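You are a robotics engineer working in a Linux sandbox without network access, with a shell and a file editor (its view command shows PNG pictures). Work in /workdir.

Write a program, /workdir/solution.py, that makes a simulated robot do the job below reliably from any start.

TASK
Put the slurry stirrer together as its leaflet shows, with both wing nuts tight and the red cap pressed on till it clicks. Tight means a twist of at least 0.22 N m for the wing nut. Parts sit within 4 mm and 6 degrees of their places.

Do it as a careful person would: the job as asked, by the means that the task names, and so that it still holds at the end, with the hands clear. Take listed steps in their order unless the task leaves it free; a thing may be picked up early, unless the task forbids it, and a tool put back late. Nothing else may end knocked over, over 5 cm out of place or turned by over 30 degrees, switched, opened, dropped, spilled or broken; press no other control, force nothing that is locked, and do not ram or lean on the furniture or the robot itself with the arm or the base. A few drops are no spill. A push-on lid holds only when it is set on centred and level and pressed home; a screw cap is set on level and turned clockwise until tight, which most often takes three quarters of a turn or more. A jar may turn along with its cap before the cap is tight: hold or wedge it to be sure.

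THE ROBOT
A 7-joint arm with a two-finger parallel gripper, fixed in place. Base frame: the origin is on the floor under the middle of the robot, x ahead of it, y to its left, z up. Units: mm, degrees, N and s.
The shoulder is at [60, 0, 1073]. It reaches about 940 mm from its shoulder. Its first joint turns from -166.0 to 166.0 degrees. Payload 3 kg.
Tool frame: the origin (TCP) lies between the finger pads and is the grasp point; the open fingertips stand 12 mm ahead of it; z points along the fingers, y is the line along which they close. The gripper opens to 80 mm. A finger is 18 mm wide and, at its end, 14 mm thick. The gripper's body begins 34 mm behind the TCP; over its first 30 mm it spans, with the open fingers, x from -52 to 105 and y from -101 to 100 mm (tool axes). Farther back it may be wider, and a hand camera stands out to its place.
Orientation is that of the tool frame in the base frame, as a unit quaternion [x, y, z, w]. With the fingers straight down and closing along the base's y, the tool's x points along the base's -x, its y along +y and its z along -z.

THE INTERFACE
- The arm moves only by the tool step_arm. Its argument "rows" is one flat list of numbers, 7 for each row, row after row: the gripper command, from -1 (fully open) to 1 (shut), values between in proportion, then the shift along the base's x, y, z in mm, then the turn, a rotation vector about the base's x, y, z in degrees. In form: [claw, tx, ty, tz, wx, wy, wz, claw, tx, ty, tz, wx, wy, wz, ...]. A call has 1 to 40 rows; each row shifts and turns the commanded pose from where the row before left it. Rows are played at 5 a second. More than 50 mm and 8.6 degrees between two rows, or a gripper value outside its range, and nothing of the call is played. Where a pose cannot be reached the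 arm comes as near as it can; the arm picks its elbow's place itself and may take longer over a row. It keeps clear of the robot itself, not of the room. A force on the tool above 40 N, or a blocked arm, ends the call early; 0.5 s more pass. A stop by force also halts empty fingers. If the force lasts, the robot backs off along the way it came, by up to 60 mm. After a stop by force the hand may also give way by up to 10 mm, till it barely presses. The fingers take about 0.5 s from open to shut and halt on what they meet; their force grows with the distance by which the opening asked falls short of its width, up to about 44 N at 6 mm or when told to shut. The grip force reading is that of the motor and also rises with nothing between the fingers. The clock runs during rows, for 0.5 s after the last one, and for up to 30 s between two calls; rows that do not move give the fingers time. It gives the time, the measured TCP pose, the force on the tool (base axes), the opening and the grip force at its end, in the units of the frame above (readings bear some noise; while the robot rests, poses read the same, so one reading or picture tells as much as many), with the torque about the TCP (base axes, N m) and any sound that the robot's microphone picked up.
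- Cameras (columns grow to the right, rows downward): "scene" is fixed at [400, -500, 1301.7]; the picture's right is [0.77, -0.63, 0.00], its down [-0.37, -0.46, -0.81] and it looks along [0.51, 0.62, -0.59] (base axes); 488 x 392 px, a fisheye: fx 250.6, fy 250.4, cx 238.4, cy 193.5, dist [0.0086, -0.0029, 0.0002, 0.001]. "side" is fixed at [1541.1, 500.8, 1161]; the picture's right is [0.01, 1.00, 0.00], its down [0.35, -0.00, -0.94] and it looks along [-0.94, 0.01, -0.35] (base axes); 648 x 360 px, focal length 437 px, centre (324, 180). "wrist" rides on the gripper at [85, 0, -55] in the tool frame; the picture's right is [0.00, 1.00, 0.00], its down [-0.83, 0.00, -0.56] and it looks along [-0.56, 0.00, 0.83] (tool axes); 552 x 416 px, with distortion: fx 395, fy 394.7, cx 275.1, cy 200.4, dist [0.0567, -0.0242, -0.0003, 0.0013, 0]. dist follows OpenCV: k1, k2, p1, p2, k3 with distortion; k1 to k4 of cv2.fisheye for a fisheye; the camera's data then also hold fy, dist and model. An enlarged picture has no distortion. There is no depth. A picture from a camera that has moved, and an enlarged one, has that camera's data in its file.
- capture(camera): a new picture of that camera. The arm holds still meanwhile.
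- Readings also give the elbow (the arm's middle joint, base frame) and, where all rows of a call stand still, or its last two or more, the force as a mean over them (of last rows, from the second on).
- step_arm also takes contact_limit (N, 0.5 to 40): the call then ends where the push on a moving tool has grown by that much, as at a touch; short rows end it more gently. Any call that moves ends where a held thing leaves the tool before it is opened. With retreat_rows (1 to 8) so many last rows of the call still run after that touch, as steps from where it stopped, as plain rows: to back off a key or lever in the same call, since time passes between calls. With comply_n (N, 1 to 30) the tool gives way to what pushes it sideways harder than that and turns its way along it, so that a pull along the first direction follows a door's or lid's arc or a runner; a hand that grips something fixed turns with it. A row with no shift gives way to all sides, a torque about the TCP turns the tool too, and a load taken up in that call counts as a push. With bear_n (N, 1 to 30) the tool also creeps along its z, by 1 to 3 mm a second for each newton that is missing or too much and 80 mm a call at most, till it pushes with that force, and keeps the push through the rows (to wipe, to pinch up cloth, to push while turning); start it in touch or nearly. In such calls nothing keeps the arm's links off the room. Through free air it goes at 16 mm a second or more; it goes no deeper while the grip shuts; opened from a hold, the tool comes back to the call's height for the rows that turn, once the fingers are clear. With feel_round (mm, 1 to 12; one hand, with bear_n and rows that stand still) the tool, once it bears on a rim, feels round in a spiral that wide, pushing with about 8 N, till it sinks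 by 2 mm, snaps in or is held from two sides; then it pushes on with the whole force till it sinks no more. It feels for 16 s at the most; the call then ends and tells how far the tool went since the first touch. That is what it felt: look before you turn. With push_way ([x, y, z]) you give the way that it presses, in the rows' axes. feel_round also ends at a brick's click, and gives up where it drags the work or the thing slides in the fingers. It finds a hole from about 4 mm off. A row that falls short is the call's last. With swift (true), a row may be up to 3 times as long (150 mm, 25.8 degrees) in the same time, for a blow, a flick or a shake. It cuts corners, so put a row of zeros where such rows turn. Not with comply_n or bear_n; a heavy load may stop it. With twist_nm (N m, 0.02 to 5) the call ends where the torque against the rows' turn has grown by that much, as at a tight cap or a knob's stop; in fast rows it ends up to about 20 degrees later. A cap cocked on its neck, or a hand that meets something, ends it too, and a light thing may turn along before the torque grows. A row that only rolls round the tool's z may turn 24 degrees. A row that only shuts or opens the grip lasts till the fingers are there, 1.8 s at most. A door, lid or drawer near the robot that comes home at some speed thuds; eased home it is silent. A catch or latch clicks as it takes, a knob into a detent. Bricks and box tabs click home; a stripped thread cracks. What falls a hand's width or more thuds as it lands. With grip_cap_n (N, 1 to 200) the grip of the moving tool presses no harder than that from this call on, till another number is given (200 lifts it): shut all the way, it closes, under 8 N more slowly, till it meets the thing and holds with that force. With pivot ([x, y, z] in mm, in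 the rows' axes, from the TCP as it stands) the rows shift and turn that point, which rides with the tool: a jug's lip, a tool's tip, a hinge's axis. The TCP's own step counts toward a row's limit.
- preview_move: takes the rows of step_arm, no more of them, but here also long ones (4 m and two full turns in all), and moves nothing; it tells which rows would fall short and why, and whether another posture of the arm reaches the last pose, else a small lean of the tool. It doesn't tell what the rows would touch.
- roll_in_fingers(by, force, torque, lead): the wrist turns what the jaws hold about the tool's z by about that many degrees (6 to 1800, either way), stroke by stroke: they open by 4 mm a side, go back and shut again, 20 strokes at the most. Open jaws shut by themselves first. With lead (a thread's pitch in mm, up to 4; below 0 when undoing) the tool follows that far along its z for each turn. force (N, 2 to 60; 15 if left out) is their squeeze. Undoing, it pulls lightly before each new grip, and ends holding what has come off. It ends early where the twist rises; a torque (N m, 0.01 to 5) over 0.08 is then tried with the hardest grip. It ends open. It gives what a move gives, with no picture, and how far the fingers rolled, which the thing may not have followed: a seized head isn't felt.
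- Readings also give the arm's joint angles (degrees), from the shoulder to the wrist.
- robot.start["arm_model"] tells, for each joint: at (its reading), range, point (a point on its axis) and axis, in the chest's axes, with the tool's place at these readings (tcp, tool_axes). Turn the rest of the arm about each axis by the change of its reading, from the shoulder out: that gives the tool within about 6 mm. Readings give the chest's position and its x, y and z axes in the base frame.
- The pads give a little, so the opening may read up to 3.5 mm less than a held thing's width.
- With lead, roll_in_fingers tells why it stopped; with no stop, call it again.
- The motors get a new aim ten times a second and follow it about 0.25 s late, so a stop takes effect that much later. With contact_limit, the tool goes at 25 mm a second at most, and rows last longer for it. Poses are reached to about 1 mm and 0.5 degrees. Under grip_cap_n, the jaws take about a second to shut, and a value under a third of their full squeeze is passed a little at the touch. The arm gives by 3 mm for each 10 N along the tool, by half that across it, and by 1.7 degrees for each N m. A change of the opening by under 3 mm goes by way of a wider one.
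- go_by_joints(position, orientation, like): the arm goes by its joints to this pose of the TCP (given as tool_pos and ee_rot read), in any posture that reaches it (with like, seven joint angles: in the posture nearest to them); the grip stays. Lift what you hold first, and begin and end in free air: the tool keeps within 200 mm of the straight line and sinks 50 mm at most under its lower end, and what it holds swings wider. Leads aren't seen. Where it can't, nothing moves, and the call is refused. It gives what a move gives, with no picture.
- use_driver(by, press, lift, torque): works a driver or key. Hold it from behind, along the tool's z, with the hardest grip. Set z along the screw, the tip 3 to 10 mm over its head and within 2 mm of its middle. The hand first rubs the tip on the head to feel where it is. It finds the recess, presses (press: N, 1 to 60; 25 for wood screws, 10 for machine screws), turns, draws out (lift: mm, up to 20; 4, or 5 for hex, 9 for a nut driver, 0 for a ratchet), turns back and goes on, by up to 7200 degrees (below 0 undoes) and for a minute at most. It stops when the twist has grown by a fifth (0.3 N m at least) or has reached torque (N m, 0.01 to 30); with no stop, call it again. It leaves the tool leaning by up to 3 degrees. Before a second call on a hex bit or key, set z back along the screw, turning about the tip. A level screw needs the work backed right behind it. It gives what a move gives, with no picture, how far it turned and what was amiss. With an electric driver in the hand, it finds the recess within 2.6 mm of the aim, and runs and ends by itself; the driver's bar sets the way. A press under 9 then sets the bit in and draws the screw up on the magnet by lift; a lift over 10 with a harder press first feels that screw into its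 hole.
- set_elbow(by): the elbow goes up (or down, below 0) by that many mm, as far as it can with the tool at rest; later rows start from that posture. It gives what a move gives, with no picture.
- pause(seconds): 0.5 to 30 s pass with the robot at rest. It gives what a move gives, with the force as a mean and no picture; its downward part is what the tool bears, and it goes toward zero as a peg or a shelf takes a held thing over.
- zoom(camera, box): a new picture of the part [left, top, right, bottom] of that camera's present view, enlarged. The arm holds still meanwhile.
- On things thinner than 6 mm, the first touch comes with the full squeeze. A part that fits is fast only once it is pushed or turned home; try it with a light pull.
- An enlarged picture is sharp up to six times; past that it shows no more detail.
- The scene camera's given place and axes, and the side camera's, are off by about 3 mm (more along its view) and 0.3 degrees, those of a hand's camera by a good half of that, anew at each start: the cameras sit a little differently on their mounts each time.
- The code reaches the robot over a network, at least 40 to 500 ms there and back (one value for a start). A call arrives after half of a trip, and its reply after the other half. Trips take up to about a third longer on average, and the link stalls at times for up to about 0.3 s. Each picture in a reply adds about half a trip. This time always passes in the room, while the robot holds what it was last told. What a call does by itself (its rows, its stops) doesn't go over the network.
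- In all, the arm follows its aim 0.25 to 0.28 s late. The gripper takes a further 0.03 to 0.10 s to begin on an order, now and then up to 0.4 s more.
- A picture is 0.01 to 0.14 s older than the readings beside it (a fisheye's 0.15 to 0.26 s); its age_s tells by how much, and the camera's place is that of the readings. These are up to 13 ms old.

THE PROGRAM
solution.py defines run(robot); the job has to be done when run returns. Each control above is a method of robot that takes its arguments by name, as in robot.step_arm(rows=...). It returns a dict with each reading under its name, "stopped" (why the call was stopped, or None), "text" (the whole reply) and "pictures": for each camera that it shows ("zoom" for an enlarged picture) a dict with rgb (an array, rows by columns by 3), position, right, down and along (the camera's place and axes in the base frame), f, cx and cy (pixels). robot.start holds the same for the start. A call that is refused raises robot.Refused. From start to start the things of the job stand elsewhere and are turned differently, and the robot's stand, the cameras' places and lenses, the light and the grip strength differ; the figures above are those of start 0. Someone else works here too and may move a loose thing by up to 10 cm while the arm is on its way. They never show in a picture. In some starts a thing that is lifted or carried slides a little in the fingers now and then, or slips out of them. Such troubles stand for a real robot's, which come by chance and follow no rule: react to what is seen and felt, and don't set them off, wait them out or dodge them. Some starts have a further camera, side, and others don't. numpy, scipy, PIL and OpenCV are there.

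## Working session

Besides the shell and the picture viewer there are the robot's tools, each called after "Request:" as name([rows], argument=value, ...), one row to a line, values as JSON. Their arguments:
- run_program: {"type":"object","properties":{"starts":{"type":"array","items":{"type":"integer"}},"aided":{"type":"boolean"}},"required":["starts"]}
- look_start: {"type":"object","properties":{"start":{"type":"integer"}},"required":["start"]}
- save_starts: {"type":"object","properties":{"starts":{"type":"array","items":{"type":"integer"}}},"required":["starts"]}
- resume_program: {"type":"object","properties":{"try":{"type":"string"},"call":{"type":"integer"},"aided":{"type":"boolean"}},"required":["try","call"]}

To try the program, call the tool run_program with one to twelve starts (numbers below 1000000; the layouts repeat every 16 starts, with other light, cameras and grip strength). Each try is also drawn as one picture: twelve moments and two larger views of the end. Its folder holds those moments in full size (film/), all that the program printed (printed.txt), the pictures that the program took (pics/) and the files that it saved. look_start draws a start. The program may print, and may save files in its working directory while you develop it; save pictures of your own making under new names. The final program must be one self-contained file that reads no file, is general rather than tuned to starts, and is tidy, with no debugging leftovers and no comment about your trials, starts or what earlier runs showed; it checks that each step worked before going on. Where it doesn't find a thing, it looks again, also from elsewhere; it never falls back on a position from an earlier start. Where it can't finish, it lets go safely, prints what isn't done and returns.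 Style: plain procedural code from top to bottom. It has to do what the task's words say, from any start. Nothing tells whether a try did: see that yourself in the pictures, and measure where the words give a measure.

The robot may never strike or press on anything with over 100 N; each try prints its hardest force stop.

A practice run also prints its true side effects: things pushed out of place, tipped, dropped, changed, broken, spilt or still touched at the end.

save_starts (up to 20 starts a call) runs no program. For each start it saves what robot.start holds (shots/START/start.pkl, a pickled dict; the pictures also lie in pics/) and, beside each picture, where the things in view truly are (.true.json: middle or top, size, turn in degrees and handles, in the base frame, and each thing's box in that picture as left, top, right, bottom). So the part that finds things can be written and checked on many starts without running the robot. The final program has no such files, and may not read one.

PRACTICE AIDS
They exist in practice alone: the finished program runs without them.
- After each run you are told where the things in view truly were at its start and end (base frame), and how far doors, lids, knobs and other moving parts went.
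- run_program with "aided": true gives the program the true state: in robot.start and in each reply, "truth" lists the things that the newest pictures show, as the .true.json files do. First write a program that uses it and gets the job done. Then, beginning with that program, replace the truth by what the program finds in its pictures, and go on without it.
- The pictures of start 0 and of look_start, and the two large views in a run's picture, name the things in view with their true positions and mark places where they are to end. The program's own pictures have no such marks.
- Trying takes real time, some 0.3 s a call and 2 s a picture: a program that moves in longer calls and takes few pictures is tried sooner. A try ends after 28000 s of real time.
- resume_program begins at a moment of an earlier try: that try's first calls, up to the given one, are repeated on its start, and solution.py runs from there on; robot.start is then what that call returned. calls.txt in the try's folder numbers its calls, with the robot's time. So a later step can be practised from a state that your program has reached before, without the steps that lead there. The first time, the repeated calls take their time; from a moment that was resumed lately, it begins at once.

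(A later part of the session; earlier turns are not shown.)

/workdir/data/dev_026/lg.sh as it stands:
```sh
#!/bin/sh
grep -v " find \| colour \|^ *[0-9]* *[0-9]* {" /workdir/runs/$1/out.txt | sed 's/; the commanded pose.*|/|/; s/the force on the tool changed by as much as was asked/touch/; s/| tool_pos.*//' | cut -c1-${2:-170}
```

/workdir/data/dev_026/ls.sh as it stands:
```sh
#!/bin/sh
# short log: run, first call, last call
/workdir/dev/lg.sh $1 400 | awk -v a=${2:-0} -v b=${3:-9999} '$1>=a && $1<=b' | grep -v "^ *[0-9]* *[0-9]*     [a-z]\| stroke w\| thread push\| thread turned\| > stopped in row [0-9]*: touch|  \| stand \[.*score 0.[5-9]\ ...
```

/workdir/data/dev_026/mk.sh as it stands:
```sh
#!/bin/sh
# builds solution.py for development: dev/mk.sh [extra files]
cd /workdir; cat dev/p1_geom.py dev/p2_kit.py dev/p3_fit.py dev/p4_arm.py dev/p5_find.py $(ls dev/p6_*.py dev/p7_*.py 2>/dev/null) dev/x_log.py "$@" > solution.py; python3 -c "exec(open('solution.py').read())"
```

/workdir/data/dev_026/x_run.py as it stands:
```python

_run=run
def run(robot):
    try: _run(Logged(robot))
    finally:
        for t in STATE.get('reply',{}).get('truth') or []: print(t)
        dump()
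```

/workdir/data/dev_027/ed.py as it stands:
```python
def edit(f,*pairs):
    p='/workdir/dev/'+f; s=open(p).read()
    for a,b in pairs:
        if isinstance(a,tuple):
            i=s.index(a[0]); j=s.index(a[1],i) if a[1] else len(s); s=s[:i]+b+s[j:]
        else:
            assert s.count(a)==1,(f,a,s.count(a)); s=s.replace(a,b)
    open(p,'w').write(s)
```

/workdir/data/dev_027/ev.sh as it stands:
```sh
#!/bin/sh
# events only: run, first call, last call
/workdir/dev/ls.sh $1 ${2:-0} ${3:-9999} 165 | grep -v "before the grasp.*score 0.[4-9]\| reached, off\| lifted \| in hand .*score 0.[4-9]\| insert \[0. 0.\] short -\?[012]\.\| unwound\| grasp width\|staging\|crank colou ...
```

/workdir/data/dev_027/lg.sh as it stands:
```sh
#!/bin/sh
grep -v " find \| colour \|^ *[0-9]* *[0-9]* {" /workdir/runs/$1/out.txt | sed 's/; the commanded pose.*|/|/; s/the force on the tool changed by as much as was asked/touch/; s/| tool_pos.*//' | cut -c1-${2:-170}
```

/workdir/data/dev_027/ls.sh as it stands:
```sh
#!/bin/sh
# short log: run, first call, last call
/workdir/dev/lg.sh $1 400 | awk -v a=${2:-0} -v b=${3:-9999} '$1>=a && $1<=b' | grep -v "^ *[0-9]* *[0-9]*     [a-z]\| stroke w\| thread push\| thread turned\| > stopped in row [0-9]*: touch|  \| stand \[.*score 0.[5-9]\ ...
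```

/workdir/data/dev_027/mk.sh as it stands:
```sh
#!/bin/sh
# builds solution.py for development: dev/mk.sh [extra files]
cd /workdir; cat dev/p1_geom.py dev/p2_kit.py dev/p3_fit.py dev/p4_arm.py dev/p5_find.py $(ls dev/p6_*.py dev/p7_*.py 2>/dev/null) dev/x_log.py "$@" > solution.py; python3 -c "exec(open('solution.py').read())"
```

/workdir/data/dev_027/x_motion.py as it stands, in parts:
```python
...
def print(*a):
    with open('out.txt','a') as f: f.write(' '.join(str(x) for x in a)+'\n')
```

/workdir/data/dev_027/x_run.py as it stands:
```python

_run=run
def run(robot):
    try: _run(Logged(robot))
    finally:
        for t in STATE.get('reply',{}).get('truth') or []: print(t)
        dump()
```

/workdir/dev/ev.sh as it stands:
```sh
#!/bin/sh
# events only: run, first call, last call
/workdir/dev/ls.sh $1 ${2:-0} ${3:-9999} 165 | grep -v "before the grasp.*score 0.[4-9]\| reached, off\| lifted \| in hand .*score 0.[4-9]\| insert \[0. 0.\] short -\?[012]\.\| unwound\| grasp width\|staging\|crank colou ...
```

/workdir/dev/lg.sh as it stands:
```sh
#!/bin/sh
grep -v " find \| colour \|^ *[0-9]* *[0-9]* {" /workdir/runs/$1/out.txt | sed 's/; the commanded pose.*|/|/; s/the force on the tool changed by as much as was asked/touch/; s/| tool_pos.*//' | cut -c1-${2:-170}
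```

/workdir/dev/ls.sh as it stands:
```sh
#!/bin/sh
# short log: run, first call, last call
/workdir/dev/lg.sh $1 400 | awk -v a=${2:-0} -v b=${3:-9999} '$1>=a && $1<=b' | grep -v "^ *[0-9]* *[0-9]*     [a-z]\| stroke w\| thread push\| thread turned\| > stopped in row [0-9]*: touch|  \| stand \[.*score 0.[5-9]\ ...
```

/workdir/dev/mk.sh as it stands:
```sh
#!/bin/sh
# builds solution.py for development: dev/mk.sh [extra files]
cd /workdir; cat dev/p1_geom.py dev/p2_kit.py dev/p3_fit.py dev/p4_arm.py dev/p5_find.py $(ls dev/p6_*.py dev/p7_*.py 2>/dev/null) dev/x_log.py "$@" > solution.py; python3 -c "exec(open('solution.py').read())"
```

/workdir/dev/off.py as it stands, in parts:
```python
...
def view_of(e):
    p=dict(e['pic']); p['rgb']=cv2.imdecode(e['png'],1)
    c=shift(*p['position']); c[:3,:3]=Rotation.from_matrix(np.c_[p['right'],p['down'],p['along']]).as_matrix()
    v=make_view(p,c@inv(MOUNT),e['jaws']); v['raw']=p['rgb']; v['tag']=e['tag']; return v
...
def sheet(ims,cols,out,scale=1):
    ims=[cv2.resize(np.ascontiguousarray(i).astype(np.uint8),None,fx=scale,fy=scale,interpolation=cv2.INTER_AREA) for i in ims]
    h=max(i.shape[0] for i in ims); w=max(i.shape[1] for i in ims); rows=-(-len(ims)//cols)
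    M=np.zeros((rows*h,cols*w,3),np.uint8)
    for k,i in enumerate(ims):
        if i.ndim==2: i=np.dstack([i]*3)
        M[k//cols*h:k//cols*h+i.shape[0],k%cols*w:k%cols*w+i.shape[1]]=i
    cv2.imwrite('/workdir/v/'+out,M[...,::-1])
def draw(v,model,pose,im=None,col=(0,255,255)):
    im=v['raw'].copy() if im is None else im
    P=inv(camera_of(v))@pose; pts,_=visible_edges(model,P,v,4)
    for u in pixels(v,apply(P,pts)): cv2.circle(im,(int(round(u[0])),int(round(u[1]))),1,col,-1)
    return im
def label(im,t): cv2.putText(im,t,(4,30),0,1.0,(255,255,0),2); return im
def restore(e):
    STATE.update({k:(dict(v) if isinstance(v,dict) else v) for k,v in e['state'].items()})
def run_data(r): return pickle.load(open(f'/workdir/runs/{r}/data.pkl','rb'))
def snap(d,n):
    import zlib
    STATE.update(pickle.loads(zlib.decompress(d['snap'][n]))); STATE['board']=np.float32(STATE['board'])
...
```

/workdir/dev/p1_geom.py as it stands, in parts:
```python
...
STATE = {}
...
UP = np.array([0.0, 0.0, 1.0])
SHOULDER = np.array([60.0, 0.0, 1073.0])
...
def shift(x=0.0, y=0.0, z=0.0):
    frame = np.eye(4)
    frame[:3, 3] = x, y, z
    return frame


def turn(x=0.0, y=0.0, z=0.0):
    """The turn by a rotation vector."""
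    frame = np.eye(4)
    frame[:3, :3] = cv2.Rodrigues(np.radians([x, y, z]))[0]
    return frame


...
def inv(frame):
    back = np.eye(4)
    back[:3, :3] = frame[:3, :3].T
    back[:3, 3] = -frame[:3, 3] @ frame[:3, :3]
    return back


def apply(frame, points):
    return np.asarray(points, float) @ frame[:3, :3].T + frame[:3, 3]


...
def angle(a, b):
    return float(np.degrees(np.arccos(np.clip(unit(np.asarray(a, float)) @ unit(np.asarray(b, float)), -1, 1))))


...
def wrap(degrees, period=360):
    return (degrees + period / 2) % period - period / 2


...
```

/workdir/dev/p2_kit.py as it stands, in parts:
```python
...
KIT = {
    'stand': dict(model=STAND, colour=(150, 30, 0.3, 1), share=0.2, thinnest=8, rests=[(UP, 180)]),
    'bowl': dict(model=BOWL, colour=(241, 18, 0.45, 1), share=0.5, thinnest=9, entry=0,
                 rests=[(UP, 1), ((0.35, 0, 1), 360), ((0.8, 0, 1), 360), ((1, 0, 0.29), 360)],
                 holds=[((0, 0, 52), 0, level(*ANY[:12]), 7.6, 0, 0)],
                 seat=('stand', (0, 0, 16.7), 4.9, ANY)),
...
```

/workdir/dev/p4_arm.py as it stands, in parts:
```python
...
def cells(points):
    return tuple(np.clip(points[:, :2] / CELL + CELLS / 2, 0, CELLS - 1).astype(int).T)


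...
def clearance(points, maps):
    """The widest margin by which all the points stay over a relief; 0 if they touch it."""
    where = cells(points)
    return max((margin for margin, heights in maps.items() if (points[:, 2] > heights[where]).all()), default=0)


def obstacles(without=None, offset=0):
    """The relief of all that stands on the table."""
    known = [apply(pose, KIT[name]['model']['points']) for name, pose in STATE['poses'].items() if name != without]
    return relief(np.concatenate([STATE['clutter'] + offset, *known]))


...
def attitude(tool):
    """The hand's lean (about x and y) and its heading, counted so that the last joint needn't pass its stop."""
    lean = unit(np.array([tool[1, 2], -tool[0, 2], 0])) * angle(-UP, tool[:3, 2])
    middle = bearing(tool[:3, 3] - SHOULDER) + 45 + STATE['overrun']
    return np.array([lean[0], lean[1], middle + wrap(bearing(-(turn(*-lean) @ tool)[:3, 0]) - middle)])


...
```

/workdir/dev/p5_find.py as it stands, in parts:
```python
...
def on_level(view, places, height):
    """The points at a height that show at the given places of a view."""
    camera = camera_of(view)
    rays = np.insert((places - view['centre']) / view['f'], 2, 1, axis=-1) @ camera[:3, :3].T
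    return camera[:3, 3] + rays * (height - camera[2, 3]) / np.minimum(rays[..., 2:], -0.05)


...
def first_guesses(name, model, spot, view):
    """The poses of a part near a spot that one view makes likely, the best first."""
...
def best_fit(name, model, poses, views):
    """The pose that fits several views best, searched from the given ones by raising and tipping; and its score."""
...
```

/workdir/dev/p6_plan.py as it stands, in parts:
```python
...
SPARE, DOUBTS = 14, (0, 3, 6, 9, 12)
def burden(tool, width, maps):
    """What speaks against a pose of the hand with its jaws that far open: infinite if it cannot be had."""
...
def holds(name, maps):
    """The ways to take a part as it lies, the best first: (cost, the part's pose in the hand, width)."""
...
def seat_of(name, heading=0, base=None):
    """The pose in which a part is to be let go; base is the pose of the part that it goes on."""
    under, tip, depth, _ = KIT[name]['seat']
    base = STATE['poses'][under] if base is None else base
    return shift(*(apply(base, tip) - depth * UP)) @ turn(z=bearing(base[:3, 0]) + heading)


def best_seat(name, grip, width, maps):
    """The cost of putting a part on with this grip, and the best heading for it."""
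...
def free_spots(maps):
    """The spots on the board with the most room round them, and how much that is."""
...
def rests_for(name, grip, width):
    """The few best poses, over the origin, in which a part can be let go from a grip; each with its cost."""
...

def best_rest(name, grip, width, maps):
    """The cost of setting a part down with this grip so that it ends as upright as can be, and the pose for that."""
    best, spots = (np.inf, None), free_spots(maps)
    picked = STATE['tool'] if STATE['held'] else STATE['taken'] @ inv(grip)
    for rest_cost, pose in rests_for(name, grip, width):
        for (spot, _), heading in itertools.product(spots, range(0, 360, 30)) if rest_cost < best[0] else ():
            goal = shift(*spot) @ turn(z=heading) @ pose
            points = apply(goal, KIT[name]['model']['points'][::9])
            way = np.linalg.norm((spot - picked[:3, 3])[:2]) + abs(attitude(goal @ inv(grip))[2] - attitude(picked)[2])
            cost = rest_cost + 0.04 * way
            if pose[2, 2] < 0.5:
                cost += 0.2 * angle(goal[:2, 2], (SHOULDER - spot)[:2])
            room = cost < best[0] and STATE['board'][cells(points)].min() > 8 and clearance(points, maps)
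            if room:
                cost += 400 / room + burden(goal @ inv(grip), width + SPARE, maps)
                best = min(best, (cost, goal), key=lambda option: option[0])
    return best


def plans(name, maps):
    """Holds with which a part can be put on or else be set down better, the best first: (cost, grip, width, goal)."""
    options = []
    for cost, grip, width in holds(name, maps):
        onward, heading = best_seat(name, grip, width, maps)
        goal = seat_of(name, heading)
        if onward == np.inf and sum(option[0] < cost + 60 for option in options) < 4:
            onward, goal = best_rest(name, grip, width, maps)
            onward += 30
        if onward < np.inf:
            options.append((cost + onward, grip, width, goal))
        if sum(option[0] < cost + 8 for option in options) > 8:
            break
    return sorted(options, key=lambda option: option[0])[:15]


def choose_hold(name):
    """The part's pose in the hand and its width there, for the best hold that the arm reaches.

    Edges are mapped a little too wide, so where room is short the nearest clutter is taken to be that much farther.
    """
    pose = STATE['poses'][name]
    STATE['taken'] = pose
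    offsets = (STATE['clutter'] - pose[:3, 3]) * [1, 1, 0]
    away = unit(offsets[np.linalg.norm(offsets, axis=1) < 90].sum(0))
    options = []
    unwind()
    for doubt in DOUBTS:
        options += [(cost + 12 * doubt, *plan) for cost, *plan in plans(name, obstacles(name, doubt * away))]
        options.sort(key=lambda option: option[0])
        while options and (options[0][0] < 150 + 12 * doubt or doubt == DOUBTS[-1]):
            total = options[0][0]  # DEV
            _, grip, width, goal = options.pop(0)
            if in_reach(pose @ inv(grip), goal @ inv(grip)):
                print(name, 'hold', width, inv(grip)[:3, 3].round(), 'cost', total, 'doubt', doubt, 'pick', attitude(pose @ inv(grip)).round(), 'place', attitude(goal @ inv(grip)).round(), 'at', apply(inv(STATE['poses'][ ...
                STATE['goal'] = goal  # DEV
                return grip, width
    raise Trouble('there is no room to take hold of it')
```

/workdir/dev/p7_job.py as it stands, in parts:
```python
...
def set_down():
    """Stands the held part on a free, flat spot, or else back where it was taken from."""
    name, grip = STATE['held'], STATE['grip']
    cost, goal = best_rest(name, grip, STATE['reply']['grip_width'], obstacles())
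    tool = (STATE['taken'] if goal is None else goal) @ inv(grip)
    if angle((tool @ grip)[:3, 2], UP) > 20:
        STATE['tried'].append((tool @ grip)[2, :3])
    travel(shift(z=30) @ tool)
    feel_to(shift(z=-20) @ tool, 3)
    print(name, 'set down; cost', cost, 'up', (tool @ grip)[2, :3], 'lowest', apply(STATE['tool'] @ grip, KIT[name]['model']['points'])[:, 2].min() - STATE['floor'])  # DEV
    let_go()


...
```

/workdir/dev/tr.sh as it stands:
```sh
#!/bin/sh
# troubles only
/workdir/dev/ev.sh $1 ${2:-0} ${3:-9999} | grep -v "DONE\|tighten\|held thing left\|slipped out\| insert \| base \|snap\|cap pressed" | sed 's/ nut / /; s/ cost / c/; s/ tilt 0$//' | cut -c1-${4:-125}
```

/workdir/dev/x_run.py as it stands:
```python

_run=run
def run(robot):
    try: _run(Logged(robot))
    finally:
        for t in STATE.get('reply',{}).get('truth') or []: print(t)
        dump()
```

```bash
cd /workdir && cat > dev/t_prof.py <<'E'
exec(open('/workdir/dev/off.py').read())
import cProfile,pstats
in_reach=lambda *g: True
unwind=lambda: None
d=run_data(sys.argv[1]); snap(d,int(sys.argv[2])); STATE.setdefault('tried',[]); STATE['held']=None
name=sys.argv[3]
pr=cProfile.Profile(); t=time.time(); pr.enable(); choose_hold(name); pr.disable(); print(time.time()-t)
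pstats.Stats(pr).sort_stats('cumtime').print_stats(14)
E
python3 dev/t_prof.py 031_start68 662 crank | cut -c1-160 | grep -v '^$'
```

```text
crank hold 19 [59. -1. 28.] cost 243.9751117648188 doubt 9 pick [ 23. -15.  42.] place [-12.  48.  34.] at [ 157. -135.   11.] tilt 80
127.2385950088501
         60821237 function calls (60821225 primitive calls) in 127.239 seconds
   Ordered by: cumulative time
   List reduced from 233 to 14 due to restriction <14>
   ncalls  tottime  percall  cumtime  percall filename:lineno(function)
        1    0.003    0.003  127.238  127.238 p6_plan:153(choose_hold)
        4    0.010    0.002  126.463   31.616 p6_plan:137(plans)
      512    3.501    0.007  124.922    0.244 p6_plan:118(best_rest)
      512    2.037    0.004   43.815    0.086 p6_plan:76(free_spots)
      512   36.028    0.070   36.028    0.070 {GaussianBlur}
   139264    0.275    0.000   32.089    0.000 p6_plan:8(burden)
   607962    4.888    0.000   31.288    0.000 p4_arm:68(attitude)
   850063    3.631    0.000   18.389    0.000 p1_geom:59(angle)
  2760097    6.038    0.000   18.056    0.000 p1_geom:51(unit)
   149464    1.780    0.000   14.506    0.000 p4_arm:75(strain)
   180388    0.227    0.000   14.040    0.000 p4_arm:51(clearance)
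   331720    0.316    0.000   10.954    0.000 {built-in method builtins.max}
  1164868    8.772    0.000   10.638    0.000 p4_arm:54(<genexpr>)
```

```bash
cd /workdir && python3 - <<'E'
exec(open('dev/ed.py').read())
edit('p6_plan.py',
(('def best_rest(','def plans('),'''def best_rest(name, grip, width, maps, spots, bound=400):
    """The cost of setting a part down with this grip so that it ends as upright as can be, and the pose for that.

    There is no pose if it would cost more than bound.
    """
    best, points = (bound, None), KIT[name]['model']['points'][::9]
    picked = STATE['tool'] if STATE['held'] else STATE['taken'] @ inv(grip)
    for rest_cost, pose in rests_for(name, grip, width):
        for heading in range(0, 360, 30) if rest_cost + 20 < best[0] else ():
            twist = abs(wrap(attitude(turn(z=heading) @ pose @ inv(grip))[2] - attitude(picked)[2]))
            for spot, _ in spots:
                goal = shift(*spot) @ turn(z=heading) @ pose
                cost = rest_cost + 0.04 * (np.linalg.norm((spot - picked[:3, 3])[:2]) + twist)
                if pose[2, 2] < 0.5:
                    cost += 0.2 * angle(goal[:2, 2], (SHOULDER - spot)[:2])
                if cost + 12 < best[0] and STATE['board'][cells(apply(goal, points))].min() > 8:
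                    cost += 400 / max(clearance(apply(goal, points), maps), 0.1)
                    cost += burden(goal @ inv(grip), width + SPARE, maps) if cost < best[0] else 0
                    best = min(best, (cost, goal), key=lambda option: option[0])
    return best


'''),
(('def plans(','def choose_hold('),'''def plans(name, maps):
    """Holds with which a part can be put on or else be set down better, the best first: (cost, grip, width, goal)."""
    options, spots = [], free_spots(maps)
    for cost, grip, width in holds(name, maps):
        onward, heading = best_seat(name, grip, width, maps)
        if onward < np.inf:
            options.append((cost + onward, grip, width, seat_of(name, heading)))
        else:
            bound = sorted([option[0] for option in options] + [500] * 4)[3] - cost - 30
            onward, goal = best_rest(name, grip, width, maps, spots, bound) if bound > 20 else (0, None)
            options += [] if goal is None else [(cost + onward + 30, grip, width, goal)]
        if sum(option[0] < cost + 8 for option in options) > 8:
            break
    return sorted(options, key=lambda option: option[0])[:15]


'''))
edit('p7_job.py',("""    cost, goal = best_rest(name, grip, STATE['reply']['grip_width'], obstacles())
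""","""    maps = obstacles()
    cost, goal = best_rest(name, grip, STATE['reply']['grip_width'], maps, free_spots(maps))
"""))
E
python3 dev/t_prof.py 031_start68 662 crank | cut -c1-160 | grep -v '^$'
```

```text
crank hold 19 [59. -1. 28.] cost 243.9751117648188 doubt 9 pick [ 23. -15.  42.] place [-12.  48.  34.] at [ 157. -135.   11.] tilt 80
7.956658363342285
         4809345 function calls (4809333 primitive calls) in 7.957 seconds
   Ordered by: cumulative time
   List reduced from 231 to 14 due to restriction <14>
   ncalls  tottime  percall  cumtime  percall filename:lineno(function)
        1    0.005    0.005    7.957    7.957 p6_plan:156(choose_hold)
        4    0.004    0.001    7.167    1.792 p6_plan:140(plans)
      512    0.245    0.000    5.308    0.010 p6_plan:118(best_rest)
     8044    0.019    0.000    2.093    0.000 p6_plan:8(burden)
        4    0.106    0.027    1.488    0.372 p6_plan:29(holds)
      512    0.359    0.001    1.488    0.003 p6_plan:103(rests_for)
    51279    0.224    0.000    1.140    0.000 p1_geom:59(angle)
   157709    0.355    0.000    1.072    0.000 p1_geom:51(unit)
    11708    0.015    0.000    1.036    0.000 p4_arm:51(clearance)
    11648    0.054    0.000    0.989    0.000 p1_geom:63(swing)
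     9144    0.115    0.000    0.915    0.000 p4_arm:75(strain)
     2560    0.018    0.000    0.898    0.000 p5_find:61(laid)
   248684    0.852    0.000    0.852    0.000 {method 'reduce' of 'numpy.ufunc' objects}
```

```bash
cd /workdir && cat dev/t_exam.py | head -40; python3 - <<'E'
exec(open('/workdir/dev/off.py').read())
d=run_data('031_start67')
for e in d['log']:
    if 100<e['n']<200: print(e['n'],e['tag'][:3],end='; ')
E
```

```text
"""Replays every examine() of logged runs offline."""
exec(open('/workdir/dev/off.py').read())
import glob,re
TN={'bowl':'small stirrer bowl','paddle':'stirrer paddle','bar':'bridge bar','first nut':'wing nut','second nut':'wing nut','crank':'crank','cap':'shaft cap','stand':'stirrer stand'}
for r in sys.argv[2:]:
    d=run_data(r); L={e['n']:e for e in d['log']}; last=0; print('==',r)
    for line in open(f'/workdir/runs/{r}/out.txt'):
        m=re.match(r'\s*(\d+)\s+\d+ find (.*) \[(.*)\] (\w+)',line)
        if not m: continue
        n=int(m[1]); name=m[2]; spot=np.array(m[3].split(),float)
        es=[e for k,e in L.items() if last<k<=n and e['tag'][0]=='examine']; last=n
        if not es or not re.search(sys.argv[1],name): continue
        restore(es[0]); views=[view_of(e) for e in es]; model=KIT[name]['model']; t=time.time()
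        poses=first_guesses(name,model,spot,views[0]); out='none'
        if poses:
            p,s=best_fit(name,model,poses,views); pts=model['points']; c=apply(p,(pts.min(0)+pts.max(0))/2)
            out='score %.2f col %.2f tilt %.0f err %.1f'%(s,colour_share(name,p,views[0]),angle(p[:3,2],UP),min([np.linalg.norm(t['centre']-c) for t in d['seen'] if t['name']==TN[name]]+[999]))
        if poses or m[4]=='True': print('  ',n,name,m[4],len(views),out,'%.1fs'%(time.time()-t))
105 ('inspect', 'fit_part', 'persist'); 106 ('inspect', 'fit_part', 'persist'); 108 ('inspect', 'fit_part', 'persist'); 109 ('inspect', 'fit_part', 'persist'); 113 ('overview', 'survey', 'put_on'); 115 ('overview', 'survey', 'put_on'); 117 ('overview', 'survey', 'put_on'); 119 ('overview', 'survey', 'put_on'); 121 ('overview', 'survey', 'put_on'); 123 ('overview', 'survey', 'put_on'); 125 ('overview', 'survey', 'put_on'); 127 ('overview', 'survey', 'put_on'); 129 ('overview', 'survey', 'put_on'); 131 ('overview', 'survey', 'put_on'); 133 ('overview', 'survey', 'put_on'); 135 ('overview', 'survey', 'put_on'); 137 ('examine', 'find', 'survey'); 139 ('examine', 'find', 'survey'); 141 ('examine', 'find', 'survey'); 143 ('overview', 'survey', 'put_on'); 145 ('overview', 'survey', 'put_on'); 147 ('overview', 'survey', 'put_on'); 149 ('overview', 'survey', 'put_on'); 151 ('overview', 'survey', 'put_on'); 153 ('overview', 'survey', 'put_on'); 155 ('overview', 'survey', 'put_on'); 157 ('overview', 'survey', 'put_on'); 159 ('overview', 'survey', 'put_on'); 163 ('examine', 'find', 'survey'); 165 ('examine', 'find', 'survey'); 167 ('examine', 'find', 'survey'); 169 ('examine', 'find', 'survey'); 171 ('overview', 'survey', 'put_on'); 173 ('overview', 'survey', 'put_on'); 175 ('overview', 'survey', 'put_on'); 177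 ('overview', 'survey', 'put_on'); 179 ('overview', 'survey', 'put_on'); 181 ('overview', 'survey', 'put_on'); 183 ('overview', 'survey', 'put_on'); 185 ('overview', 'survey', 'put_on'); 187 ('overview', 'survey', 'put_on'); 189 ('examine', 'find', 'survey'); 193 ('examine', 'find', 'survey'); 195 ('examine', 'find', 'survey'); 197 ('examine', 'find', 'survey'); 199 ('examine', 'find', 'survey'); 
```

```bash
cd /workdir && grep find runs/031_start67/out.txt | sed -n 8,16p | cut -c1-120; python3 - <<'E'
exec(open('/workdir/dev/off.py').read())
d=run_data('031_start67'); L={e['n']:e for e in d['log']}
ims=[]
for n in (137,139,141,163,189):
    e=L[n]; restore(e); v=view_of(e); model=KIT['bowl']['model']
    spot=on_level(v,v['size']/2,STATE['floor']+10); t=time.time()
    poses=first_guesses('bowl',model,spot,v); im=v['raw'].copy()
    if poses:
        p,s=best_fit('bowl',model,poses,[v]); im=draw(v,model,p); print(n,'score',s,'tilt',angle(p[:3,2],UP),apply(inv(STATE['poses']['stand']),p[:3,3]),time.time()-t)
    ims.append(label(im,str(n)))
sheet(ims,3,'a.png',0.7)
E
```

```text
  83  130 find crank [ 361.86 -411.74  768.93] True
  87  138 find cap [ 270.71 -213.03  768.93] True
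 137  228 find bowl [ 643.47 -165.03  768.9 ] False
 139  231 find bowl [ 684.44 -467.19  768.9 ] False
 141  233 find bowl [ 615.27 -539.58  768.9 ] False
 163  265 find bowl [ 642.07 -171.5   768.9 ] False
 165  268 find bowl [ 721.16 -227.04  768.9 ] False
 165  268 find bowl [ 516.77 -938.43  768.9 ] False
 167  277 find bowl [ 633.03 -564.39  768.9 ] False
137 score 0.6216426680115968 tilt 73.4162585607324 [-150.16   -9.19   53.13] 1.3837263584136963
163 score 0.6230998045933376 tilt 73.65818186784078 [-150.47   -9.21   52.31] 1.230924129486084
189 score 0.6616309225859173 tilt 73.45503164745085 [-150.25   -9.37   54.08] 1.2305176258087158
```

View /workdir/v/a.png

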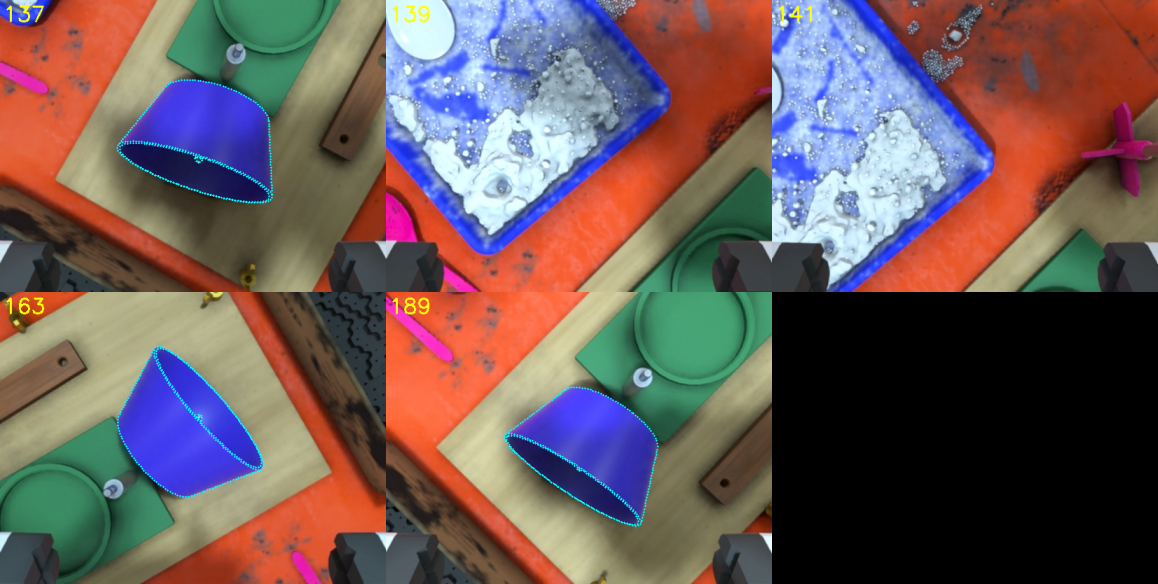

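```bash
cd /workdir && dev/mk.sh dev/x_run.py
```

```text
(no output)
```

Request:
run_program(starts=[80,81,83,85,90,94], aided=true)

```text
start 80: the program ran to its end; ended at 1038 s after 587 calls; force stops 0; side effects: none; picture: runs/032_start80/film.png
truly, at the start (base frame, mm): small stirrer bowl middle [330.0, 778.0, 795.0], turned -45.0 degrees; stirrer paddle middle [681.0, 504.0, 820.0], turned -40.0 degrees; bridge bar middle [377.0, 511.0, 766.0], turned -43.0 degrees; crank middle [593.0, 237.0, 773.0], turned -174.0 degrees; wing nut middle [156.0, 720.0, 772.0], turned 108.0 degrees; wing nut middle [110.0, 654.0, 763.0], turned 165.0 degrees; shaft cap middle [370.0, 379.0, 759.0], turned -88.0 degrees
truly, at the end (base frame, mm): small stirrer bowl middle [483.0, 619.0, 807.0], turned -31.0 degrees; stirrer paddle middle [483.0, 619.0, 836.0], turned 45.0 degrees; bridge bar middle [484.0, 618.0, 863.0], turned 135.0 degrees; crank middle [502.0, 599.0, 895.0], turned -46.0 degrees; wing nut middle [411.0, 690.0, 883.0], turned 79.0 degrees; wing nut middle [555.0, 545.0, 883.0], turned -136.0 degrees; shaft cap middle [483.0, 619.0, 898.0], turned -71.0 degrees; stirrer stand middle [483.0, 618.0, 819.0], turned -45.0 degrees; plywood work board middle [448.0, 582.0, 754.0], turned -45.0 degrees

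start 81: the program ran to its end; ended at 1171 s after 574 calls; force stops 0; side effects: none; picture: runs/032_start81/film.png
truly, at the start (base frame, mm): small stirrer bowl middle [583.0, 417.0, 795.0], turned -90.0 degrees; stirrer paddle middle [675.0, -32.0, 820.0], turned 6.0 degrees; bridge bar middle [428.0, 195.0, 766.0], turned -88.0 degrees; crank middle [483.0, -16.0, 782.0], turned -100.0 degrees; wing nut middle [467.0, 524.0, 759.0], turned -4.0 degrees; wing nut middle [342.0, 238.0, 763.0], turned 73.0 degrees; shaft cap middle [561.0, 5.0, 768.0], turned 6.0 degrees; plywood work board middle [528.0, 195.0, 754.0], turned -90.0 degrees; stirrer stand middle [578.0, 195.0, 819.0], turned -90.0 degrees
truly, at the end (base frame, mm): small stirrer bowl middle [579.0, 195.0, 807.0], turned -172.0 degrees; stirrer paddle middle [579.0, 194.0, 836.0], turned 90.0 degrees; bridge bar middle [577.0, 195.0, 863.0], turned -90.0 degrees; crank middle [579.0, 167.0, 895.0], turned -90.0 degrees; wing nut middle [578.0, 92.0, 883.0], turned -166.0 degrees; wing nut middle [578.0, 296.0, 883.0], turned 30.0 degrees; shaft cap middle [579.0, 194.0, 898.0], turned -130.0 degrees; stirrer stand middle [578.0, 194.0, 819.0], turned -90.0 degrees; plywood work board middle [528.0, 195.0, 754.0], turned -90.0 degrees

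start 83: the program ran to its end; ended at 847 s after 489 calls; force stops 0; side effects: none; picture: runs/032_start83/film.png
truly, at the start (base frame, mm): small stirrer bowl middle [672.0, -153.0, 795.0], turned -135.0 degrees; stirrer paddle middle [432.0, -534.0, 820.0], turned -82.0 degrees; bridge bar middle [405.0, -200.0, 766.0], turned -133.0 degrees; crank middle [368.0, -410.0, 782.0], turned -176.0 degrees; wing nut middle [406.0, -89.0, 765.0], turned -43.0 degrees; wing nut middle [622.0, 0.0, 772.0], turned -115.0 degrees; shaft cap middle [266.0, -214.0, 759.0], turned 173.0 degrees
truly, at the end (base frame, mm): small stirrer bowl middle [511.0, -305.0, 807.0], turned -119.0 degrees; stirrer paddle middle [511.0, -305.0, 836.0], turned -135.0 degrees; bridge bar middle [512.0, -305.0, 863.0], turned -135.0 degrees; crank middle [492.0, -325.0, 895.0], turned -135.0 degrees; wing nut middle [583.0, -233.0, 883.0], turned -11.0 degrees; wing nut middle [439.0, -378.0, 883.0], turned -134.0 degrees; shaft cap middle [511.0, -305.0, 898.0], turned -122.0 degrees; stirrer stand middle [511.0, -306.0, 819.0], turned -135.0 degrees; plywood work board middle [476.0, -271.0, 754.0], turned -135.0 degrees

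start 85: the program ran to its end; ended at 953 s after 517 calls; force stops 0; side effects: none; picture: runs/032_start85/film.png
truly, at the start (base frame, mm): small stirrer bowl middle [294.0, 813.0, 795.0], turned -45.0 degrees; stirrer paddle middle [600.0, 518.0, 820.0], turned 113.0 degrees; bridge bar middle [342.0, 547.0, 766.0], turned -43.0 degrees; crank middle [540.0, 435.0, 782.0], turned 139.0 degrees; wing nut middle [116.0, 714.0, 772.0], turned 35.0 degrees; wing nut middle [182.0, 777.0, 772.0], turned 144.0 degrees; shaft cap middle [288.0, 524.0, 768.0], turned 162.0 degrees; plywood work board middle [412.0, 617.0, 754.0], turned -45.0 degrees; stirrer stand middle [448.0, 653.0, 819.0], turned -45.0 degrees
truly, at the end (base frame, mm): small stirrer bowl middle [448.0, 655.0, 807.0], turned -30.0 degrees; stirrer paddle middle [449.0, 655.0, 836.0], turned 135.0 degrees; bridge bar middle [448.0, 654.0, 863.0], turned 135.0 degrees; crank middle [468.0, 635.0, 895.0], turned -45.0 degrees; wing nut middle [375.0, 726.0, 883.0], turned -44.0 degrees; wing nut middle [520.0, 582.0, 883.0], turned -29.0 degrees; shaft cap middle [449.0, 655.0, 898.0], turned -61.0 degrees; stirrer stand middle [447.0, 654.0, 819.0], turned -45.0 degrees; plywood work board middle [412.0, 617.0, 754.0], turned -45.0 degrees

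start 90: the program ran to its end; ended at 931 s after 497 calls; force stops 0; side effects: none; picture: runs/032_start90/film.png
truly, at the start (base frame, mm): small stirrer bowl middle [365.0, 742.0, 795.0], turned -45.0 degrees; stirrer paddle middle [693.0, 468.0, 820.0], turned -137.0 degrees; bridge bar middle [412.0, 476.0, 766.0], turned -43.0 degrees; crank middle [434.0, 320.0, 773.0], turned -29.0 degrees; wing nut middle [319.0, 616.0, 772.0], turned 42.0 degrees; wing nut middle [217.0, 534.0, 759.0], turned -25.0 degrees; shaft cap middle [363.0, 390.0, 759.0], turned 1.0 degrees
truly, at the end (base frame, mm): small stirrer bowl middle [519.0, 584.0, 807.0], turned -32.0 degrees; stirrer paddle middle [519.0, 584.0, 836.0], turned 135.0 degrees; bridge bar middle [518.0, 583.0, 863.0], turned -45.0 degrees; crank middle [537.0, 564.0, 895.0], turned -45.0 degrees; wing nut middle [447.0, 654.0, 883.0], turned -23.0 degrees; wing nut middle [591.0, 510.0, 883.0], turned 29.0 degrees; shaft cap middle [519.0, 584.0, 898.0], turned 50.0 degrees; stirrer stand middle [519.0, 582.0, 819.0], turned -45.0 degrees; plywood work board middle [483.0, 547.0, 754.0], turned -45.0 degrees

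start 94: the program ran to its end; ended at 1179 s after 683 calls; force stops 0; side effects: none; picture: runs/032_start94/film.png
truly, at the start (base frame, mm): small stirrer bowl middle [336.0, 745.0, 795.0], turned -136.0 degrees; stirrer paddle middle [748.0, 466.0, 819.0], turned 52.0 degrees; bridge bar middle [365.0, 462.0, 766.0], turned -65.0 degrees; crank middle [586.0, 412.0, 782.0], turned -148.0 degrees; wing nut middle [209.0, 562.0, 772.0], turned -58.0 degrees; wing nut middle [262.0, 432.0, 763.0], turned -36.0 degrees; shaft cap middle [682.0, 356.0, 768.0], turned -126.0 degrees; plywood work board middle [448.0, 511.0, 754.0], turned -45.0 degrees; stirrer stand middle [483.0, 547.0, 819.0], turned -45.0 degrees
truly, at the end (base frame, mm): small stirrer bowl middle [483.0, 546.0, 807.0], turned -60.0 degrees; stirrer paddle middle [483.0, 545.0, 836.0], turned -46.0 degrees; bridge bar middle [482.0, 547.0, 863.0], turned -46.0 degrees; crank middle [502.0, 525.0, 895.0], turned -46.0 degrees; wing nut middle [411.0, 619.0, 883.0], turned 165.0 degrees; wing nut middle [554.0, 473.0, 883.0], turned -135.0 degrees; shaft cap middle [483.0, 545.0, 898.0], turned -2.0 degrees; stirrer stand middle [482.0, 546.0, 819.0], turned -45.0 degrees; plywood work board middle [447.0, 511.0, 754.0], turned -45.0 degrees
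```

```bash
cd /workdir && for s in 80 81 83 85 90 94; do echo == $s; dev/tr.sh 032_start$s; done
```

```text
== 80
 90 160 bowl hold 7.60 [-0 0 52] c30.89 pick [15 0 90] place [14 4 105] at [0 -0 12]
 122 222 paddle hold 12 [-1 1 94] c21.58 pick [2 -15 5] place [15 -0 90] at [-2 -0 15]
 153 277 bar hold 38 [91 -0 15] c60.37 pick [-4 -6 137] place [5 5 -45] at [0 -0 97]
 185 333 first hold 18 [-3 -1 15] c95.31 pick [19 13 123] place [16 16 135] at [-217 -118 -0]
 200 370 first set down; c25.95 up [-0 0 1] lowest 0.62
 208 383 first hold 42 [0 -0 21] c20.22 pick [-0 0 180] place [-0 0 195] at [-102 -0 118]
 312 560 second hold 42 [-0 0 24] c50.01 pick [7 0 90] place [0 7 180] at [102 -0 118]
 419 742 crank hold 21.80 [-0 0 14] c23.25 pick [0 0 6] place [-0 0 135] at [-0 -0 115]
 469 822 crank hold 21.80 [-0 0 14] c20.01 pick [0 0 21] place [-0 0 135] at [-0 -1 115]
 519 913 crank hold 21.80 [-0 0 14] c17.88 pick [-0 0 84] place [-0 0 135] at [-0 -1 115]
 550 977 cap hold 22 [0 -0 16] c14.85 pick [0 -2 91] place [0 0 120] at [-0 -1 132]
 587 1038 The stirrer is put together.
== 81
 84 157 bowl hold 7.60 [-0 -0 52] c11.63 pick [0 0 143] place [0 0 60] at [0 -0 12]
 95 194 bowl in hand [-0.59 0.67 0.81 0.83 0.11 0.05] score 0.34
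 116 228 paddle hold 12 [-0 -0 94] c9.61 pick [0 0 -38] place [0 0 45] at [1 -1 15]
 146 287 bar hold 38 [91 0 16] c55.22 pick [-7 1 92] place [-7 -0 90] at [0 -0 97]
 177 347 first hold 42 [-0 0 22] c12.71 pick [0 1 163] place [-0 0 150] at [-102 -0 118]
 294 566 second hold 42 [-2 7 12] c349.03 doubt 12 pick [22 -2 86] place [4 24 165] at [-215 -100 9] tilt 88
 302 594 The second nut: the hand met something on its way down.
 340 664 second hold 42 [-1 7 12] c367.35 doubt 12 pick [22 -2 266] place [-23 9 76] at [-232 -112 9] tilt 88
 358 735 second set down; c178.76 up [-0.26 0.97 0.03] lowest 0.52
 366 747 second hold 42 [-2 7 19] c148.55 pick [15 -4 75] place [-32 -41 133] at [-154 -150 4] tilt 24
 380 790 second set down; c56.07 up [-0 0.41 0.91] lowest -0.69
 388 801 second hold 42 [0 -0 21] c13.33 pick [1 1 120] place [0 0 135] at [102 -0 118]
 505 1024 crank hold 21.80 [-0 0 14] c21.11 pick [-0 -0 80] place [0 0 90] at [-1 -1 115]
 517 1056 crank in hand [0.19 -0.35 -0.14 0.16 -0.01 -0.08] score 0.39
 537 1088 cap hold 22 [0 -1 16] c22.24 pick [9 1 90] place [-5 -5 -45] at [-1 -1 132]
 574 1170 The stirrer is put together.
== 83
 100 166 bowl hold 7.60 [0 0 52] c11.60 pick [0 -0 0] place [0 0 15] at [0 -0 12]
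 132 232 paddle hold 12 [0 -0 94] c7.37 pick [0 -0 53] place [0 -0 0] at [0 -1 15]
 162 282 bar hold 38 [-91 -0 16] c57 pick [-5 6 47] place [-5 5 45] at [0 -0 97]
 201 343 first hold 42 [-0 -0 21] c30.36 pick [-9 -3 47] place [-2 8 106] at [-102 -0 118]
 312 532 second hold 5 [-18 -0 26] c63.07 pick [7 -3 66] place [7 -2 75] at [102 -0 118]
 422 730 crank hold 19 [55 -0 36] c51.19 pick [-2 -0 20] place [-0 0 61] at [-1 -1 115]
 433 756 crank in hand [-2.05 2.12 -0.2 -1.13 -0.67 -1.23] score 0.36
 436 762 crank in hand [-0.08 -0.78 1.9 -0.11 1.41 0.96] score 0.39
 453 784 cap hold 22 [1 -1 16] c26.47 pick [10 11 -46] place [-8 13 31] at [-0 -1 132]
 489 846 The stirrer is put together.
== 85
 82 156 bowl hold 7.60 [-0 -0 52] c43.65 pick [23 -0 90] place [22 6 105] at [-0 -0 12]
 114 220 paddle hold 12 [0 -0 94] c10.99 pick [0 -0 158] place [0 0 90] at [1 0 15]
 144 273 bar hold 38 [-91 0 16] c62.47 pick [-4 -6 137] place [5 5 -45] at [-0 -0 97]
 179 335 first hold 42 [0 -0 21] c40.05 pick [0 0 125] place [-0 0 195] at [-102 -0 118]
 204 387 thread pull -10.28 time_s: 387.0 
 290 532 second hold 18 [-1 -0 15] c43.93 pick [5 6 144] place [-0 7 180] at [102 -0 118]
 295 550 second before the grasp [-0.81 -0.43 0.04 -0.11 -0.16 0.36] score 0.04
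 295 550 The second nut: it is no longer where it was.
 333 608 second hold 5 [-18 0 26] c97.44 pick [5 5 -45] place [-0 -7 180] at [102 -0 118]
 449 820 crank hold 21.80 [-0 0 14] c20.62 pick [0 -0 -40] place [-0 0 135] at [1 -1 115]
 481 883 cap hold 22 [0 -0 16] c16.40 pick [2 1 88] place [0 0 121] at [1 -1 132]
 517 952 The stirrer is put together.
== 90
 90 168 bowl hold 7.60 [0 0 52] c22.37 pick [15 0 90] place [14 4 105] at [0 -0 12]
 120 235 paddle hold 12 [-0 0 94] c17.53 pick [2 -7 193] place [-7 -2 105] at [-1 1 15]
 150 291 bar hold 38 [90 -0 16] c52.06 pick [2 -1 137] place [-0 0 135] at [0 -0 97]
 185 351 first hold 42 [0 -0 21] c24.09 pick [1 1 132] place [-0 0 180] at [-102 -0 118]
 210 404 thread pull -11.15 time_s: 404.5 
 296 555 second hold 42 [2 6 19] c111.93 pick [14 -7 64] place [-19 -49 168] at [-153 -151 4] tilt 24
 311 596 second set down; c58.49 up [-0 0.41 0.91] lowest -0.81
 319 606 second hold 42 [0 -0 21] c13.82 pick [0 1 150] place [-0 0 165] at [102 -0 118]
 428 802 crank hold 21.80 [-0 0 14] c20.09 pick [-0 0 151] place [-0 0 135] at [-1 -0 115]
 440 834 crank in hand [0.97 0.49 0.09 0.29 0.75 -0.08] score 0.33
 460 863 cap hold 22 [0 -0 16] c14.75 pick [0 -1 74] place [0 0 120] at [0 -0 132]
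 497 930 The stirrer is put together.
== 94
 104 178 bowl hold 7.60 [0 0 52] c23.03 pick [7 2 104] place [7 0 90] at [0 0 12]
 109 206 bowl before the grasp [-42.87 -41.15 -19.03 -1.19 2.72 -1.01] score 0.17
 109 206 The bowl: it is no longer where it was.
 147 257 bowl hold 7.60 [0 -0 52] c11.64 pick [0 0 15] place [-0 0 90] at [0 0 12]
 178 319 paddle hold 12 [-1 1 94] c43.05 pick [1 -14 202] place [-22 -6 105] at [1 -1 15]
 209 375 bar hold 38 [90 0 17] c42.53 pick [1 -2 115] place [-0 0 135] at [0 -0 97]
 239 424 first hold 42 [0 -0 21] c13.36 pick [1 -0 212] place [-0 0 195] at [-102 -0 118]
 264 473 thread pull -0.54 time_s: 472.9 
 264 473 The first nut: the thread did not catch.
 268 488 first set down; c22.05 up [0 0 1] lowest 0.01
 306 536 first hold 42 [-0 -0 21] c13.58 pick [-0 1 -0] place [-0 -0 195] at [-102 -0 118]
 329 596 thread pull -11.09 time_s: 596.5 
 424 741 second hold 42 [-0 -0 21] c11.02 pick [0 0 54] place [-0 -0 165] at [102 -0 118]
 449 793 thread pull -0.26 time_s: 793.4 
 449 793 The second nut: the thread did not catch.
 453 809 second set down; c23.48 up [-0 0 1] lowest -0.20
 493 861 second hold 42 [0 -0 21] c13.63 pick [0 -0 181] place [-0 0 165] at [102 -0 118]
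 607 1049 crank hold 19 [55 0 36] c68.87 pick [5 5 -43] place [-6 4 60] at [0 -0 115]
 618 1076 crank in hand [0.07 -0.12 -0.24 0 0.59 -0.22] score 0.36
 646 1114 cap hold 22 [-1 0 16] c27.64 pick [-3 -7 -16] place [7 -0 90] at [1 -3 132]
 683 1179 The stirrer is put together.
```

```bash
cd /workdir && dev/ls.sh 032_start80 419 550 170 | grep -v "find \|^ *[0-9]* *[0-9]* *\(bowl\|paddle\|bar\|first nut\|second nut\) \[" | head -70
```

```text
 419 742 crank hold 21.80 [-0. 0. 14.] cost 23.25 doubt 0 pick [0. 0. 6.] place [-0. 0. 135.] at [-0. -0. 115.] tilt 0
 424 760 crank before the grasp [-0.13 -0.01 -1.25 0.29 -0.5 0.01] score 0.64
 425 764 crank reached, off by [-0.3 0.04 -0.65 -0.03 0.14 0.07] [-0.1, 0.2, 0.2]
 427 767 crank grasp width 21.50 of 21.80 force 13.90 [0.0, 0.1, 0.2]
 429 770 crank lifted 11.60 0.10 to [217. -118. 48.]
 430 770 crank in hand [0.87 -0.02 35.76 0.12 0.34 -1.12] score 0.58
 431 772 > stopped in row 1: the held thing left the tool| [-0.1, 0.0, -0.1] 0.00
 431 772 The crank: it slipped out of the fingers.
 469 822 crank hold 21.80 [-0. 0. 14.] cost 20.01 doubt 0 pick [0. 0. 21.] place [-0. 0. 135.] at [-0. -1. 115.] tilt 0
 474 850 crank before the grasp [-0.15 0.08 -0.14 0.39 0.02 -0.21] score 0.56
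 476 854 crank reached, off by [-0.47 0.13 0.91 -0.02 0.1 -0.09] [-0.1, 1.5, 0.0]
 477 856 crank grasp width 21.90 of 21.80 force 14.40 [-0.6, 0.1, 0.2]
 479 859 crank lifted 21.80 23.50 to [218. -118. 59.]
 480 859 crank in hand [-0.76 0.13 0.08 0.53 -0.22 -0.46] score 0.42
 481 864 > stopped in row 16: the held thing left the tool| [0.5, 0.8, 0.2] 0.00
 481 864 The crank: it slipped out of the fingers.
 519 913 crank hold 21.80 [-0. 0. 14.] cost 17.88 doubt 0 pick [-0. 0. 84.] place [-0. 0. 135.] at [-0. -1. 115.] tilt 0
 524 941 crank before the grasp [-0.18 -0.15 -0.08 0.05 0.21 -0.1] score 0.55
 526 946 crank reached, off by [0.28 -0.13 0.75 -0.19 0.13 0.28] [-0.1, 0.6, -0.1]
 527 947 crank grasp width 21.60 of 21.80 force 14.90 [0.3, -0.8, 0.1]
 529 950 crank lifted 21.40 23.00 to [223. -47. 60.]
 530 950 crank in hand [-0.33 -0.29 -0.15 0.54 -0.23 -0.41] score 0.40
 533 957 crank in hand [0.07 0.82 -0.1 -0.59 -0.04 -0.37] score 0.45
 539 965 crank insert [0. 0.] short -1.04 off [-0.08 0.25 -1.04 -0.34 -0.01 -0.15] [-0.5, -0.2, 1.6]
 549 977 crank inspected at [-0.49 1.03 114.36] tilt 2.62 yaw 0.29 score 0.49
 549 977 DONE crank
 550 977 cap hold 22 [0. -0. 16.] cost 14.85 doubt 0 pick [0. -2. 91.] place [0. 0. 120.] at [-0. -1. 132.] tilt 0
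```

```bash
cd /workdir && dev/ls.sh 032_start94 239 330 190 | grep -v "find "; dev/ls.sh 032_start94 424 520 190 | grep -v "find "
```

```text
 239 424 first nut hold 42 [0. -0. 21.] cost 13.36 doubt 0 pick [1. -0. 212.] place [-0. 0. 195.] at [-102. -0. 118.] tilt 0
 244 443 first nut before the grasp [-0.6 -0.73 0. -0.89 0.44 0.11] score 0.50
 246 448 first nut reached, off by [-0.67 1.3 -0.08 -0.13 0.13 -0.07] [0.8, -0.4, 0.0]
 247 449 first nut grasp width 41.50 of 42 force 12.40 [1.1, 0.2, 0.2]
 249 453 first nut lifted 41.20 30.30 to [-224. -46. 65.]
 250 453 first nut in hand [-0.13 -0.74 -0.75 -0.21 0.17 -0.37] score 0.56
 253 458 first nut in hand [-0.23 -0.02 0.17 0.23 -0.05 0.53] score 0.54
 259 463 first nut insert [0. 0.] short 1.55 off [-0.3 0.09 1.55 0.15 -0.17 0.2] [0.6, 0.4, 0.2]
 264 473 thread pull -0.54 time_s: 472.9 
 264 473 The first nut: the thread did not catch.
 268 488 first nut set down; cost 22.05 up [0. 0. 1.] lowest 0.01
 306 536 first nut hold 42 [-0. -0. 21.] cost 13.58 doubt 0 pick [-0. 1. -0.] place [-0. -0. 195.] at [-102. -0. 118.] tilt 0
 311 564 first nut before the grasp [0.81 -0.11 0.31 -0.28 -0.68 -0.01] score 0.47
 314 570 first nut reached, off by [1.39 0.39 0.49 0.09 0.14 -0.09] [0.6, -0.9, 0.3]
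 315 571 first nut grasp width 41.70 of 42 force 12.50 [-0.2, 0.1, -0.6]
 317 574 first nut lifted 41.10 30.70 to [-224. -43. 66.]
 318 574 first nut in hand [0.46 0.61 -0.79 0.04 -0.11 1.19] score 0.47
 321 584 first nut in hand [-0.52 -0. 0.48 -0.18 -0.04 -0.83] score 0.54
 324 587 first nut insert [0. 0.] short 1.30 off [-0.25 0.07 1.3 -0.2 -0.06 0.14] [-0.6, -0.7, 0.0]
 329 596 thread pull -11.09 time_s: 596.5 
 424 741 second nut hold 42 [-0. -0. 21.] cost 11.02 doubt 0 pick [0. 0. 54.] place [-0. -0. 165.] at [102. -0. 118.] tilt 0
 429 758 second nut before the grasp [0.14 0.48 0.16 0.58 -0.19 0.45] score 0.54
 431 763 second nut reached, off by [-0.17 0.31 0.85 0.23 0.23 -0.31] [0.4, -0.3, 1.1]
 432 764 second nut grasp width 42.00 of 42 force 13.70 [0.0, 0.5, -0.5]
 434 768 second nut lifted 41.60 30.90 to [-216. -123. 57.]
 435 768 second nut in hand [-0.46 0.08 -0.13 0.89 0.75 1.37] score 0.54
 438 778 second nut in hand [-0.16 -0.02 0.16 -0.17 -0.14 -0.38] score 0.49
 444 784 second nut insert [0. 0.] short 1.61 off [0.49 -0.01 1.61 0.23 -0.18 -0.32] [-0.7, -0.3, 0.4]
 449 793 thread pull -0.26 time_s: 793.4 
 449 793 The second nut: the thread did not catch.
 453 809 second nut set down; cost 23.48 up [-0. 0. 1.] lowest -0.20
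 461 819 unwound [112.6, 26.5, -63.0, 104.2, 26.0, 65.9, 25.5] [61.0, 11.5, -3.8, 99.2, 0.9, 69.7, 41.8]
 493 861 second nut hold 42 [0. -0. 21.] cost 13.63 doubt 0 pick [0. -0. 181.] place [-0. 0. 165.] at [102. -0. 118.] tilt 0
 498 887 second nut before the grasp [-0.56 -0.04 -0.67 -0.59 0.46 0.31] score 0.55
 500 892 second nut reached, off by [-0.39 -0.05 -0.38 -0.2 -0.04 0.29] [0.3, -0.3, 0.2]
 501 893 second nut grasp width 41.70 of 42 force 12.20 [0.3, 0.2, -1.3]
 503 897 second nut lifted 41.30 31.10 to [229. -134. 65.]
 504 897 second nut in hand [-0.32 -0.16 -0.39 0.28 0.24 0.33] score 0.52
 507 902 second nut in hand [-0.05 -0.03 0.05 0.05 -0.07 0.18] score 0.51
 512 907 second nut insert [0. 0.] short 0.10 off [-0.38 0.01 0.1 0. 0.23 -0.15] [-0.1, -0.2, 0.1]
```

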